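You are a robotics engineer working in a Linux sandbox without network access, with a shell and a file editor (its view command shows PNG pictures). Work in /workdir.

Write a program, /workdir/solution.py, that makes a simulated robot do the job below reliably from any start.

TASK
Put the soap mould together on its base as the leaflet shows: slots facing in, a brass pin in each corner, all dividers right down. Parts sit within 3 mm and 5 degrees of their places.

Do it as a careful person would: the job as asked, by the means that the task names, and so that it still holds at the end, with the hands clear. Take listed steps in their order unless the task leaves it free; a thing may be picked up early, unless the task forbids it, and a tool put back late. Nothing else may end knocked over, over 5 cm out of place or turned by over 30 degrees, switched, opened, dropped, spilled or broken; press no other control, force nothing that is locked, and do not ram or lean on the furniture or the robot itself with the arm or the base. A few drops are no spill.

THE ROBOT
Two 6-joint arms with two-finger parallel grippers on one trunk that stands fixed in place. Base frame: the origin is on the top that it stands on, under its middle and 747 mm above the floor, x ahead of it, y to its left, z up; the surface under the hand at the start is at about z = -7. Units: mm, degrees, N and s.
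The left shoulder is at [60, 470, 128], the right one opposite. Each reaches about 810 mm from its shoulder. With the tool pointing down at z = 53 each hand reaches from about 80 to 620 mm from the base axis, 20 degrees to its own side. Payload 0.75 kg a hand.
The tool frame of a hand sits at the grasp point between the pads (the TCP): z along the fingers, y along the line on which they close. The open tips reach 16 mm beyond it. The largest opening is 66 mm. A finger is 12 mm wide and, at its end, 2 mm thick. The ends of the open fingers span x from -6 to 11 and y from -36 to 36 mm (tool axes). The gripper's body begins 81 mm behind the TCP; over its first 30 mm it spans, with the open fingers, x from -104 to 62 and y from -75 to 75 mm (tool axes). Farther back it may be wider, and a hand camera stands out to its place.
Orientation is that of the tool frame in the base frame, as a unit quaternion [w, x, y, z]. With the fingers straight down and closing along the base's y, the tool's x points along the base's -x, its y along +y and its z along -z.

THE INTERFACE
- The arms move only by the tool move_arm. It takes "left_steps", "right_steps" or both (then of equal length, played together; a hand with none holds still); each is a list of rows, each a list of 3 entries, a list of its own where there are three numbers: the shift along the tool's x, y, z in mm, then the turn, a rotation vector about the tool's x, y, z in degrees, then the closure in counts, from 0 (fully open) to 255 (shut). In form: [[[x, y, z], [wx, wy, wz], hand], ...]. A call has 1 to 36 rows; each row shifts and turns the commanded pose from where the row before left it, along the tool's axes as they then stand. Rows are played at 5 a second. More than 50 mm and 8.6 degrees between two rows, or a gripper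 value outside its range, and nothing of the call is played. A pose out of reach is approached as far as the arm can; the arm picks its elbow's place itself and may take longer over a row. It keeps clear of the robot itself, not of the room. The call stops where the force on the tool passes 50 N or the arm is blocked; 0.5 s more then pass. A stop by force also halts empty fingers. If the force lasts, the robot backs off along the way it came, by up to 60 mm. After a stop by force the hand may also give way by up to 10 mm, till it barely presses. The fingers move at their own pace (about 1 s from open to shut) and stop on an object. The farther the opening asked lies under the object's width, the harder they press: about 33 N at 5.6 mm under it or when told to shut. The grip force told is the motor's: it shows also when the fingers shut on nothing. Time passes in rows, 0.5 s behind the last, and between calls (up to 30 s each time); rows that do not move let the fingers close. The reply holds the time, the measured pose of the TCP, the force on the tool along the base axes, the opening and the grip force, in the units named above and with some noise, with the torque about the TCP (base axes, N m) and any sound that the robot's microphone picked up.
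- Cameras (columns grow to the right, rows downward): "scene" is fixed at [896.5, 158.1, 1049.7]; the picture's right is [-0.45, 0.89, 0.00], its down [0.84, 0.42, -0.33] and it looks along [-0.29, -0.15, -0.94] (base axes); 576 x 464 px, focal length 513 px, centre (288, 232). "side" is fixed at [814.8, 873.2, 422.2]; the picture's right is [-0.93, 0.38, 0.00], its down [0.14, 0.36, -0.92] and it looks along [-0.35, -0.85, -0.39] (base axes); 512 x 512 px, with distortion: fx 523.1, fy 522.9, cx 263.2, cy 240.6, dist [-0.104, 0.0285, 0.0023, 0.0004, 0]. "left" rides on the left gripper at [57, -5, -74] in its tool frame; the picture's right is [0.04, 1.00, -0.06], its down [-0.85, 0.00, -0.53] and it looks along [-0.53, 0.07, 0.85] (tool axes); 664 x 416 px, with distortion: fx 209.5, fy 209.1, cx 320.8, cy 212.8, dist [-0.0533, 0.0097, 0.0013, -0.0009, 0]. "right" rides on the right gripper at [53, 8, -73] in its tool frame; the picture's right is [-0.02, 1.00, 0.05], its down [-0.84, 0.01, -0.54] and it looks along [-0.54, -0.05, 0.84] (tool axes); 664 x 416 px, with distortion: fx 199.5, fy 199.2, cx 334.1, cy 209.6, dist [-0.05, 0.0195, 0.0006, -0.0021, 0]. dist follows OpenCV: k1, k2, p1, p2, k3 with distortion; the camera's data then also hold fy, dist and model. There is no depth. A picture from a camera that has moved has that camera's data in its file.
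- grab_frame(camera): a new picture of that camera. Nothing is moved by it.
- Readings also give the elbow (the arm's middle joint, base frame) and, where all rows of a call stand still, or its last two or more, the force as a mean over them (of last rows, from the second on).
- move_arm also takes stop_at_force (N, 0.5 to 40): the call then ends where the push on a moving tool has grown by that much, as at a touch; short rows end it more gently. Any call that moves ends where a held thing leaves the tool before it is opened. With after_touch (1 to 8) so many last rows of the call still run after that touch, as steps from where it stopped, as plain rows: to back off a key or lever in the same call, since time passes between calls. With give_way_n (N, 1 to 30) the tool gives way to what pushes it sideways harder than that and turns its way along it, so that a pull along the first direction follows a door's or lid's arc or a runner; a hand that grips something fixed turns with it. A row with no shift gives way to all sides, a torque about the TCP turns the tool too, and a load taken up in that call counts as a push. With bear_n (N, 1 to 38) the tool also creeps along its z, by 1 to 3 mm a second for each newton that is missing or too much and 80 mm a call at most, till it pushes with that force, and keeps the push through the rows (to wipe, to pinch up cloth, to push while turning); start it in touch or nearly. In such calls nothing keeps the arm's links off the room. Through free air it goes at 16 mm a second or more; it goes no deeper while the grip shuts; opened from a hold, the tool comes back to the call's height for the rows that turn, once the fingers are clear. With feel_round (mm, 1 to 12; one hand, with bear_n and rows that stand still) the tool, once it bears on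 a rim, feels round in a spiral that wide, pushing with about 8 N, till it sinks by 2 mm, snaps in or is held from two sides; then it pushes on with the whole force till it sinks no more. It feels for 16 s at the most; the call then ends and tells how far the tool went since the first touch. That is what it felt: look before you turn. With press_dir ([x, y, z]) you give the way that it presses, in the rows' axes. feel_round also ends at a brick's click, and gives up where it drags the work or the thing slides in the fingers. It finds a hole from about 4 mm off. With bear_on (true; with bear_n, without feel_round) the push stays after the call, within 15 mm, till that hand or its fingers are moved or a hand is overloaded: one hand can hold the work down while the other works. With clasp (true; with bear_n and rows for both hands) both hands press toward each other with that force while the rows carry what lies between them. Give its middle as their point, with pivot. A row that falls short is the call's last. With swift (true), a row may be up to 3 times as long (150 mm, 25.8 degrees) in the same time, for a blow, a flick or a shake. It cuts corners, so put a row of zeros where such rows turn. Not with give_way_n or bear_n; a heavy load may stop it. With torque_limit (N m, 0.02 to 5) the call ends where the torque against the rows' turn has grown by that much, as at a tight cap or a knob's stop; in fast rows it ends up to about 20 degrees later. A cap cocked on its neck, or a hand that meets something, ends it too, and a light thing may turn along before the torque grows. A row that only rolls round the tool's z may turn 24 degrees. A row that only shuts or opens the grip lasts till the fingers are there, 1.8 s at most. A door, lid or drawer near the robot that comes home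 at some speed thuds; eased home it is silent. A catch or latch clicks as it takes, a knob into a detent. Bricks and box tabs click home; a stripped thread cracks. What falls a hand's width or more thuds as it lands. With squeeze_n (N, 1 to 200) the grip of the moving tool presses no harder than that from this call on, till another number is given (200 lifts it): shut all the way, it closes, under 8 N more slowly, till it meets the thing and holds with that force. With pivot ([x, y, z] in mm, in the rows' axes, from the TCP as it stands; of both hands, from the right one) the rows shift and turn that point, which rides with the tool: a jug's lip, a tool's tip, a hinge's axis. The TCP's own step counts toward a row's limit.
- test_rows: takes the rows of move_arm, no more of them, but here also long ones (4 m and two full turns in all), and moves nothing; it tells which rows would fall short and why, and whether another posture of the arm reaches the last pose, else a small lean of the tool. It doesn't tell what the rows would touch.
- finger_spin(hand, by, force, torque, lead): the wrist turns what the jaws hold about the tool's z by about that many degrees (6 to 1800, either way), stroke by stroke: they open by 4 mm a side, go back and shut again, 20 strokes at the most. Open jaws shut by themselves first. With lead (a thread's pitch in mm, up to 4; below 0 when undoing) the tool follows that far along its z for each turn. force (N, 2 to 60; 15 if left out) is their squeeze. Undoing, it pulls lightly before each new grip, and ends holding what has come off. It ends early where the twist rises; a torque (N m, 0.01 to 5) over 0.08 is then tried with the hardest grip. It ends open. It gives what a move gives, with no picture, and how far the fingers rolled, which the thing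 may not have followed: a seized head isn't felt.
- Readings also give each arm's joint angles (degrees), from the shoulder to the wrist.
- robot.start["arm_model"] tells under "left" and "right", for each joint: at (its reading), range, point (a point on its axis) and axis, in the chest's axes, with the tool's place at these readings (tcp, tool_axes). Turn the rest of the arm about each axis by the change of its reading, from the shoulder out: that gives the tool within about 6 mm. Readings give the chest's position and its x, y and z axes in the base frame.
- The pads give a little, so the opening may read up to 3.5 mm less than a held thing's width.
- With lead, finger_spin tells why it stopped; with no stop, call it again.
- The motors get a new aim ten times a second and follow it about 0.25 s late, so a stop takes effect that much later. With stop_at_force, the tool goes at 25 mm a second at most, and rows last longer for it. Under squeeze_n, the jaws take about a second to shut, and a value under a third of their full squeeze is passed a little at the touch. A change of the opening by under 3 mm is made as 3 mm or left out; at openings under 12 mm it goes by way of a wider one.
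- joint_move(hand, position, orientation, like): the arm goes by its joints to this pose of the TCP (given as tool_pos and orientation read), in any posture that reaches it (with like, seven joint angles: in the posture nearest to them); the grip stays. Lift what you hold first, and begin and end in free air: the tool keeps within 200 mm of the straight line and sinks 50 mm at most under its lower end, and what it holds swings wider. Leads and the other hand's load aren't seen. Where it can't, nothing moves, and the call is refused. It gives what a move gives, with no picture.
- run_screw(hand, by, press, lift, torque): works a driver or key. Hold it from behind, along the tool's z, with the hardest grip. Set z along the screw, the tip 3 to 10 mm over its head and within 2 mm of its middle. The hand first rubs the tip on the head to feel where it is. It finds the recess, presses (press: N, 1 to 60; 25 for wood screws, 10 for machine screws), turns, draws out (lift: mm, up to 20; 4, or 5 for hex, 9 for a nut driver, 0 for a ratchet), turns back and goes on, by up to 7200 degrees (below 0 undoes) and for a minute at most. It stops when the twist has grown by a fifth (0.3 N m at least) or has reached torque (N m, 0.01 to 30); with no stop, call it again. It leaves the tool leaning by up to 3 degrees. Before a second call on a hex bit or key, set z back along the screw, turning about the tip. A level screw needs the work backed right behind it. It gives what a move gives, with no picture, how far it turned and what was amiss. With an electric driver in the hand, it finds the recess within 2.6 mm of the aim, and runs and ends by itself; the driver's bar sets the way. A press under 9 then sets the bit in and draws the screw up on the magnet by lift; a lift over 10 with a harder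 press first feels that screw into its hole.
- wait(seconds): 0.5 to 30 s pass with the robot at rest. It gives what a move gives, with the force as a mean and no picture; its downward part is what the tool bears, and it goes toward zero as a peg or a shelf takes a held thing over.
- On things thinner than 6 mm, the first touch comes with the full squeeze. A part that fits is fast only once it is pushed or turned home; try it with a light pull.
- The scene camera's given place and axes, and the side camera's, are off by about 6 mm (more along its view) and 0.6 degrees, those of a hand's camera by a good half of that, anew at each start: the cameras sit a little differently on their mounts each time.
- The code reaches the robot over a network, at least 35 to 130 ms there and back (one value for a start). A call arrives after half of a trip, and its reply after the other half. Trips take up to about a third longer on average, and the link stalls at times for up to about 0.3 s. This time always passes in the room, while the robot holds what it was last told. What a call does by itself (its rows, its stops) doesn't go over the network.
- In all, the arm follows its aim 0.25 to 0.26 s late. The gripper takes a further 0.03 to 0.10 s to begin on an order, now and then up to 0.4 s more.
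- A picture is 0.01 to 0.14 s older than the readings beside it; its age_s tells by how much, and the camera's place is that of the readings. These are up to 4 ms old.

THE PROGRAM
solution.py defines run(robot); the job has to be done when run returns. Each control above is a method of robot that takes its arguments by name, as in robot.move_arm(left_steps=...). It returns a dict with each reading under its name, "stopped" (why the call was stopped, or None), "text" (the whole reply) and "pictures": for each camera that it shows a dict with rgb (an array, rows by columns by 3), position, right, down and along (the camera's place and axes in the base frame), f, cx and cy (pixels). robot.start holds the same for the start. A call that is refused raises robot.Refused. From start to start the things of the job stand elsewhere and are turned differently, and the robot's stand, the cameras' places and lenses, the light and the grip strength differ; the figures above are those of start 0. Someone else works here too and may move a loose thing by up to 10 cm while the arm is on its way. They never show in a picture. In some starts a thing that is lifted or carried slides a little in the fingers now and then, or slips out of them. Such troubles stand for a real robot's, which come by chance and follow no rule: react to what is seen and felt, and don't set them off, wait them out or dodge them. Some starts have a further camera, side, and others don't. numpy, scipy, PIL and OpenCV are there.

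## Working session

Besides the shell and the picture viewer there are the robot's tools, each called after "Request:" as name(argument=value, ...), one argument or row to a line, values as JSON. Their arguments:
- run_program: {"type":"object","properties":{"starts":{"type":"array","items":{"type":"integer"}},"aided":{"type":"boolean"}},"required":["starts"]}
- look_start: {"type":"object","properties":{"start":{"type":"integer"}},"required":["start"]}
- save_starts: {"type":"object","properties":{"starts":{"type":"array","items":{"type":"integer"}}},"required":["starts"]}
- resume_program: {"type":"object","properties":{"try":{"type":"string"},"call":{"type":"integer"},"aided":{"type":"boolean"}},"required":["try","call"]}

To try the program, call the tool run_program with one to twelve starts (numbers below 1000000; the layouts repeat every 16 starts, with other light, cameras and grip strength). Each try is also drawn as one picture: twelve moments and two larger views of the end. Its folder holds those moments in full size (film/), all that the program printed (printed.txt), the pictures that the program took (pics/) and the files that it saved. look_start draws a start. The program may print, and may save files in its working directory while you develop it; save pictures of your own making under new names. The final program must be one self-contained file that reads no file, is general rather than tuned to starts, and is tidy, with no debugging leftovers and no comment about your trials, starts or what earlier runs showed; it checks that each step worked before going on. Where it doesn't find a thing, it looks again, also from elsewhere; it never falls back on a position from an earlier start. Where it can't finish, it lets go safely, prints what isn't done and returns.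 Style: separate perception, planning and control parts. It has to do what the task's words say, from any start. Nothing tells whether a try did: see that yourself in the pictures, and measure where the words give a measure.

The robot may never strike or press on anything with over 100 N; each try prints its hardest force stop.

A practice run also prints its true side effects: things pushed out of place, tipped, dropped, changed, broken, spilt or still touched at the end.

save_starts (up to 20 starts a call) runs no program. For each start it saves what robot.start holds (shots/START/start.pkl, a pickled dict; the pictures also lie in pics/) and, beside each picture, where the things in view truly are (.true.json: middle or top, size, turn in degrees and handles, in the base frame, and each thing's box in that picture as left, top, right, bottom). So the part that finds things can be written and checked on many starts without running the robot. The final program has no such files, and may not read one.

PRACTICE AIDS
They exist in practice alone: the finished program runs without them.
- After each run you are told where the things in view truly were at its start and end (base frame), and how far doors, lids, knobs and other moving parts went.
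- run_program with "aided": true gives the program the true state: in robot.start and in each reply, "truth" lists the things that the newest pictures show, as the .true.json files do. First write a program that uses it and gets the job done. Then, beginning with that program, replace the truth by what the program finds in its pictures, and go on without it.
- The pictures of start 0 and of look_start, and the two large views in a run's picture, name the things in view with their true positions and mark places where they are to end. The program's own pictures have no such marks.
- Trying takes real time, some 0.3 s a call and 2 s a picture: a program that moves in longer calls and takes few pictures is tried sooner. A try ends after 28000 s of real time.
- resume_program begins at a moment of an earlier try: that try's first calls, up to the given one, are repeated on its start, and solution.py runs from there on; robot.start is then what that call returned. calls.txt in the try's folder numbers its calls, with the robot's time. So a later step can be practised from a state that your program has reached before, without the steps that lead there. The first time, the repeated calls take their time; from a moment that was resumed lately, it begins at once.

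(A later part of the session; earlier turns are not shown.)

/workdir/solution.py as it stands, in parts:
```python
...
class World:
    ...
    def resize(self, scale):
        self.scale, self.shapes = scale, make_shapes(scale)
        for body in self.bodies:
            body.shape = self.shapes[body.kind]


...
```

```bash
cd /workdir; md5sum solution.py; python dev/chk.py <<'EOF'
135: 492 82 18 -159, 519 13 54 21, 604 125 54 111, 466 151 54 -159, 380 39 54 -69, 493 82 56 -159, 472 74 65 111, 354 107 56 168, 430 58 65 111, 577 194 56 -79, 556 106 65 111, 631 56 56 58, 514 90 65 111, 407 -30 56 175
137: 432 28 15 76, 502 11 49 76, 461 141 49 166, 363 44 49 -104, 406 -86 49 -14, 433 28 52 76, 438 48 60 -14, 336 -68 52 98, 449 91 60 -13, 392 157 52 -48, 428 7 60 -13, 474 -102 52 -3, 417 -36 60 -13, 530 124 52 121
139: 457 -66 18 -5, 464 5 52 175, 342 -55 52 -95, 450 -136 52 -5, 572 -76 52 85, 457 -65 54 175, 435 -64 63 -95, 565 -147 54 -117, 521 -72 63 -95, 578 -6 54 3, 479 -67 63 -96, 349 15 54 135, 392 -60 63 85, 335 -126 54 -47
141: 475 -71 16 -12, 492 4 53 168, 353 -44 53 -102, 459 -146 53 -12, 597 -97 53 78, 475 -71 56 -12, 453 -67 65 -102, 581 -173 56 -161, 499 -76 65 -102, 369 31 56 152, 407 -56 65 -102, 613 -23 56 158, 544 -86 65 78, 337 -119 56 -52
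146: 554 -88 21 -94, 633 -94 59 86, 564 42 59 176, 475 -82 59 -94, 545 -217 59 -4, 554 -88 62 -94, 560 -15 72 176, 466 -211 62 -178, 549 -160 72 176, 484 47 62 48, 556 -64 72 176, 625 -223 62 -98, 553 -112 72 176, 643 36 62 53
149: 475 10 15 25, 507 -56 51 25, 368 -41 51 -65, 445 75 51 -154, 582 61 51 115, 476 10 53 25, 456 0 62 -65, 399 -107 53 -178, 536 38 62 115, 337 24 53 -26, 416 -19 62 -64, 551 127 53 66, 496 19 62 115, 614 -5 53 -43
102: 466 -43 13 41, 515 -101 50 41, 559 36 50 131, 417 13 50 -139, 373 -123 50 -50, 466 -44 52 41, 483 -29 61 131, 608 -21 52 -35, 449 -59 61 -49, 324 -66 52 -48, 518 1 61 131, 510 93 52 0, 413 -88 61 -49, 422 -180 52 83
112: 509 -3 15 36, 556 -67 53 36, 404 -80 53 -54, 462 61 53 -144, 613 73 53 126, 509 -3 56 36, 450 -46 66 127, 661 9 56 50, 568 39 66 -54, 356 -16 56 0, 530 11 66 126, 566 138 56 -34, 489 -18 66 -54, 451 -144 56 -71
EOF
ls runs/041_start146/pics | grep scene.png; grep -n -i "left the tool\|thud" runs/039_*/calls.txt runs/041_*/calls.txt | cut -c1-200 | head; cat dev/pics.py
```

```text
3a5adf36c34bfa71526abb8d8432ef21  solution.py
135 scale 0.992 seats 13/13 beside<=1.2 height +0.1..+0.6 turn<=0
137 scale 0.960 seats 13/13 beside<=2.5 height -0.4..+0.3 turn<=1
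139 scale 0.954 seats 13/13 beside<=1.1 height -0.4..-0.0 turn<=1
141 scale 1.034 seats 13/13 beside<=1.3 height +0.1..+0.5 turn<=0
146 scale 1.073 seats 13/13 beside<=1.1 height -0.3..+0.3 turn<=0
149 scale 0.983 seats 13/13 beside<=1.7 height +0.5..+0.9 turn<=1
102 scale 1.012 seats 13/13 beside<=1.9 height +0.1..+0.9 turn<=1
112 scale 1.076 seats 13/13 beside<=1.5 height -0.4..+0.1 turn<=1
000_scene.png
004_scene.png
005_scene.png
062_scene.png
071_scene.png
# python dev/pics.py RUN from to [cols] : sheet of a plain run's pictures
import sys,glob,os,cv2,numpy as np
fs=sorted(glob.glob(f'/workdir/runs/{sys.argv[1]}/pics/*.png'),key=lambda f:int(os.path.basename(f).split('_')[0]))
a,b=int(sys.argv[2]),int(sys.argv[3]); c=int(sys.argv[4]) if len(sys.argv)>4 else 4; w=1600//c
ims=[]
for f in fs:
    n=os.path.basename(f)[:-4]
    if a<=int(n.split('_')[0])<=b:
        im=cv2.resize(cv2.imread(f),(w,w*416//664),interpolation=cv2.INTER_AREA); cv2.putText(im,n,(4,16),0,.55,(0,255,255),2); ims.append(im)
while len(ims)%c: ims.append(ims[0]*0)
cv2.imwrite('/workdir/v/a.png',np.vstack([np.hstack(ims[i:i+c]) for i in range(0,len(ims),c)]))
```

View /workdir/runs/041_start146/film.png

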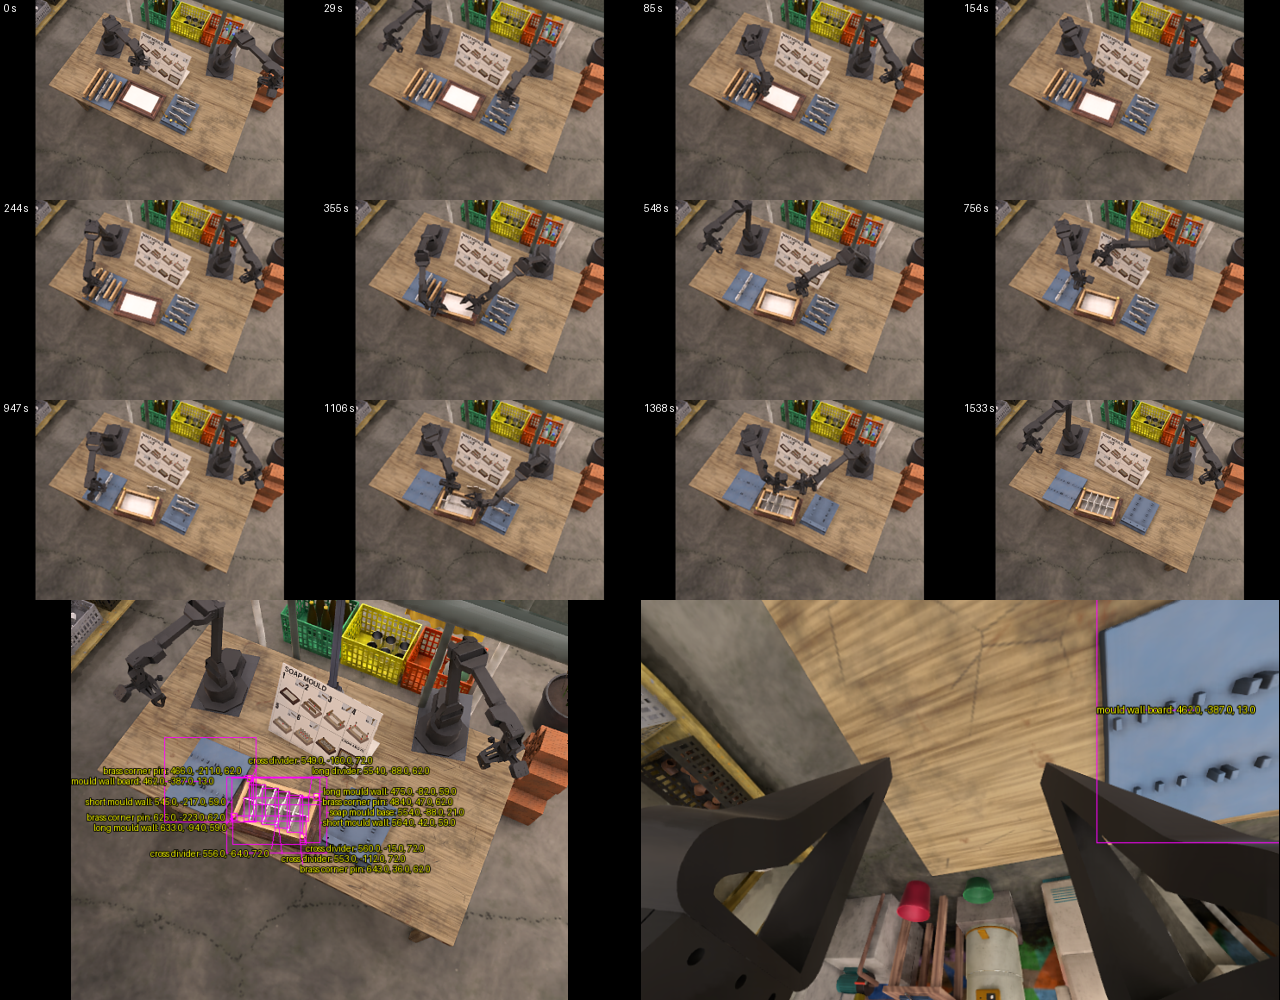

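```bash
cd /workdir; md5sum solution.py; python dev/pics.py 041_start146 61 72 4; cp v/a.png v/b146.png; ls runs/041_start146/pics | grep png | sed -n '20,36p' | tr '\n' ' '; echo; grep -n "scene" runs/041_start146/calls.txt | cut -c1-120; echo; ls runs/039_start88/pics | grep -B5 -A1 "scene.png" | grep png | tr '\n' ' '; echo; grep -n -i "scene\|stop" runs/039_start88/calls.txt | cut -c1-160
```

```text
3a5adf36c34bfa71526abb8d8432ef21  solution.py
049_right.png 052_right.png 054_right.png 057_right.png 059_right.png 062_scene.png 065_right.png 071_scene.png 074_right.png 076_right.png 080_right.png 084_left.png 094_left.png 098_right.png 100_right.png 109_right.png 113_right.png 

000_left.png 000_right.png 000_scene.png 000_side.png 005_scene.png 006_scene.png 059_right.png 062_right.png 064_scene.png 166_right.png 171_right.png 185_scene.png 
```

View /workdir/runs/041_start112/film.png

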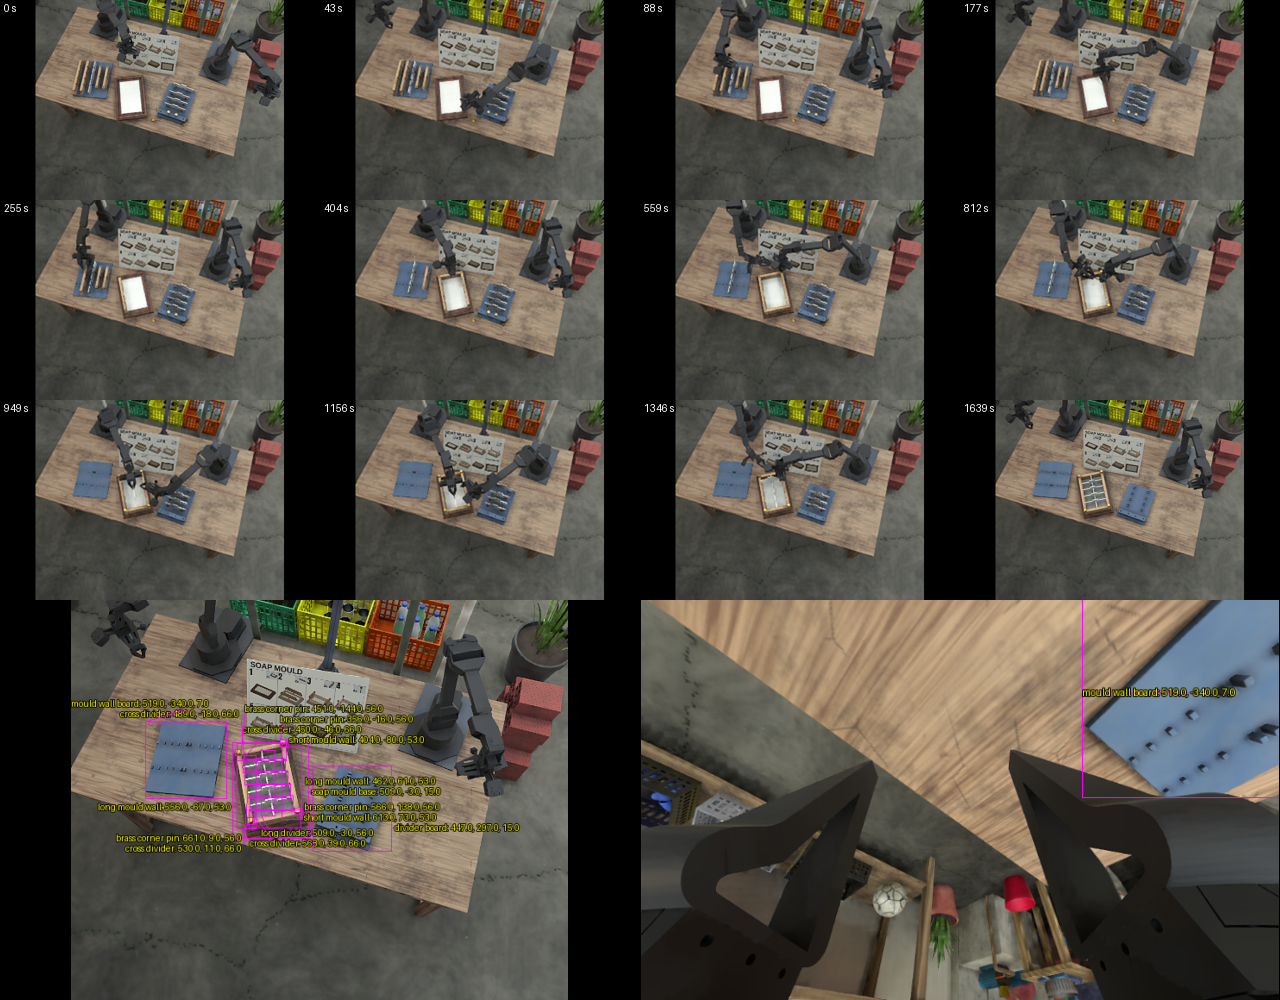

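```bash
cd /workdir; md5sum solution.py; sed -n '62,67p' runs/041_start146/calls.txt | cut -c1-140; python - <<'EOF'
import cv2,glob,numpy as np
fs=['041_start146/pics/062_scene','041_start146/pics/065_right','041_start146/pics/071_scene','039_start88/pics/171_right','039_start88/pics/185_scene']
fs=['runs/'+f+'.png' for f in fs]+[sorted(glob.glob('runs/039_start88/pics/1[89]*_right.png'))[0]]
ims=[]
for f in fs:
    im=cv2.resize(cv2.imread(f),(480,340),interpolation=cv2.INTER_AREA); cv2.putText(im,f[9:-4].replace('/pics/',' '),(4,16),0,.55,(0,255,255),2); ims.append(im)
cv2.imwrite('v/a.png',np.vstack([np.hstack(ims[:3]),np.hstack(ims[3:])]))
EOF
```

```text
3a5adf36c34bfa71526abb8d8432ef21  solution.py
62 209.3 s move_arm
63 209.4 s grab_frame
64 211.1 s move_arm
65 212.6 s move_arm
66 214.2 s move_arm
67 218.0 s move_arm
```

View /workdir/v/a.png

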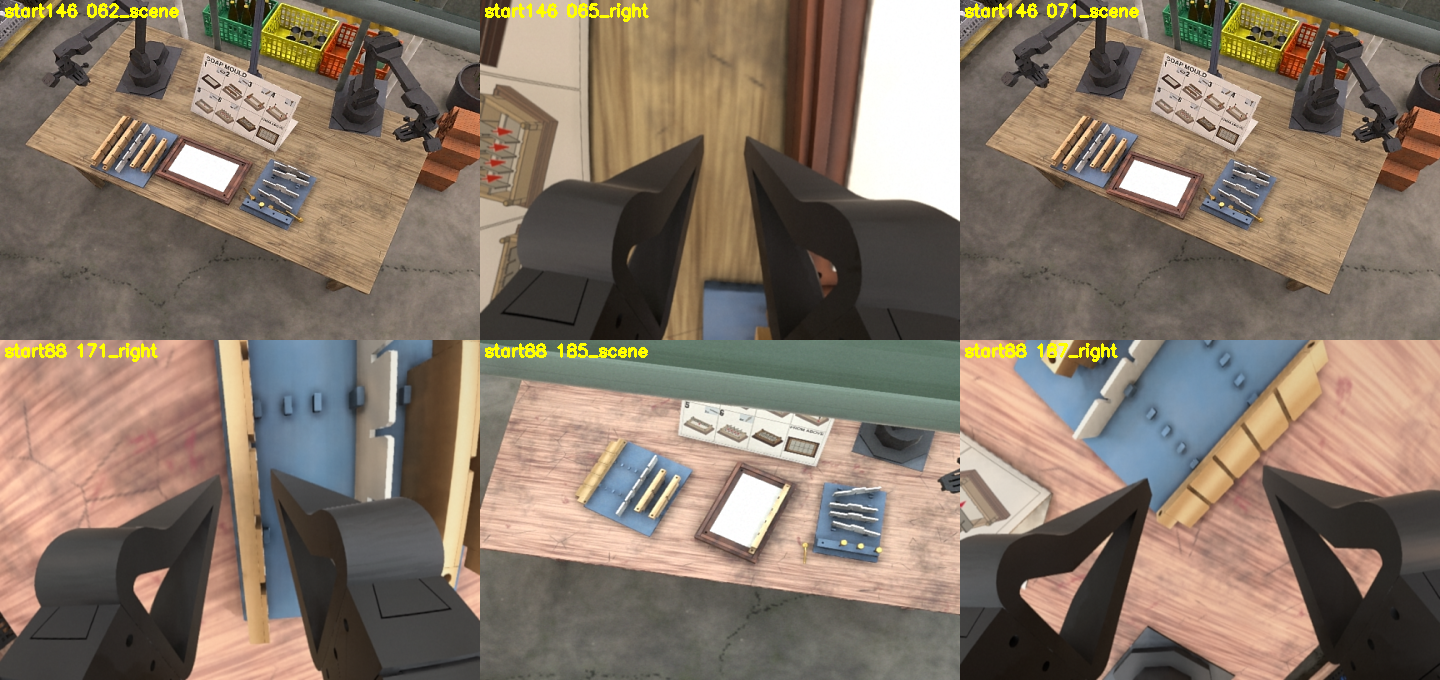

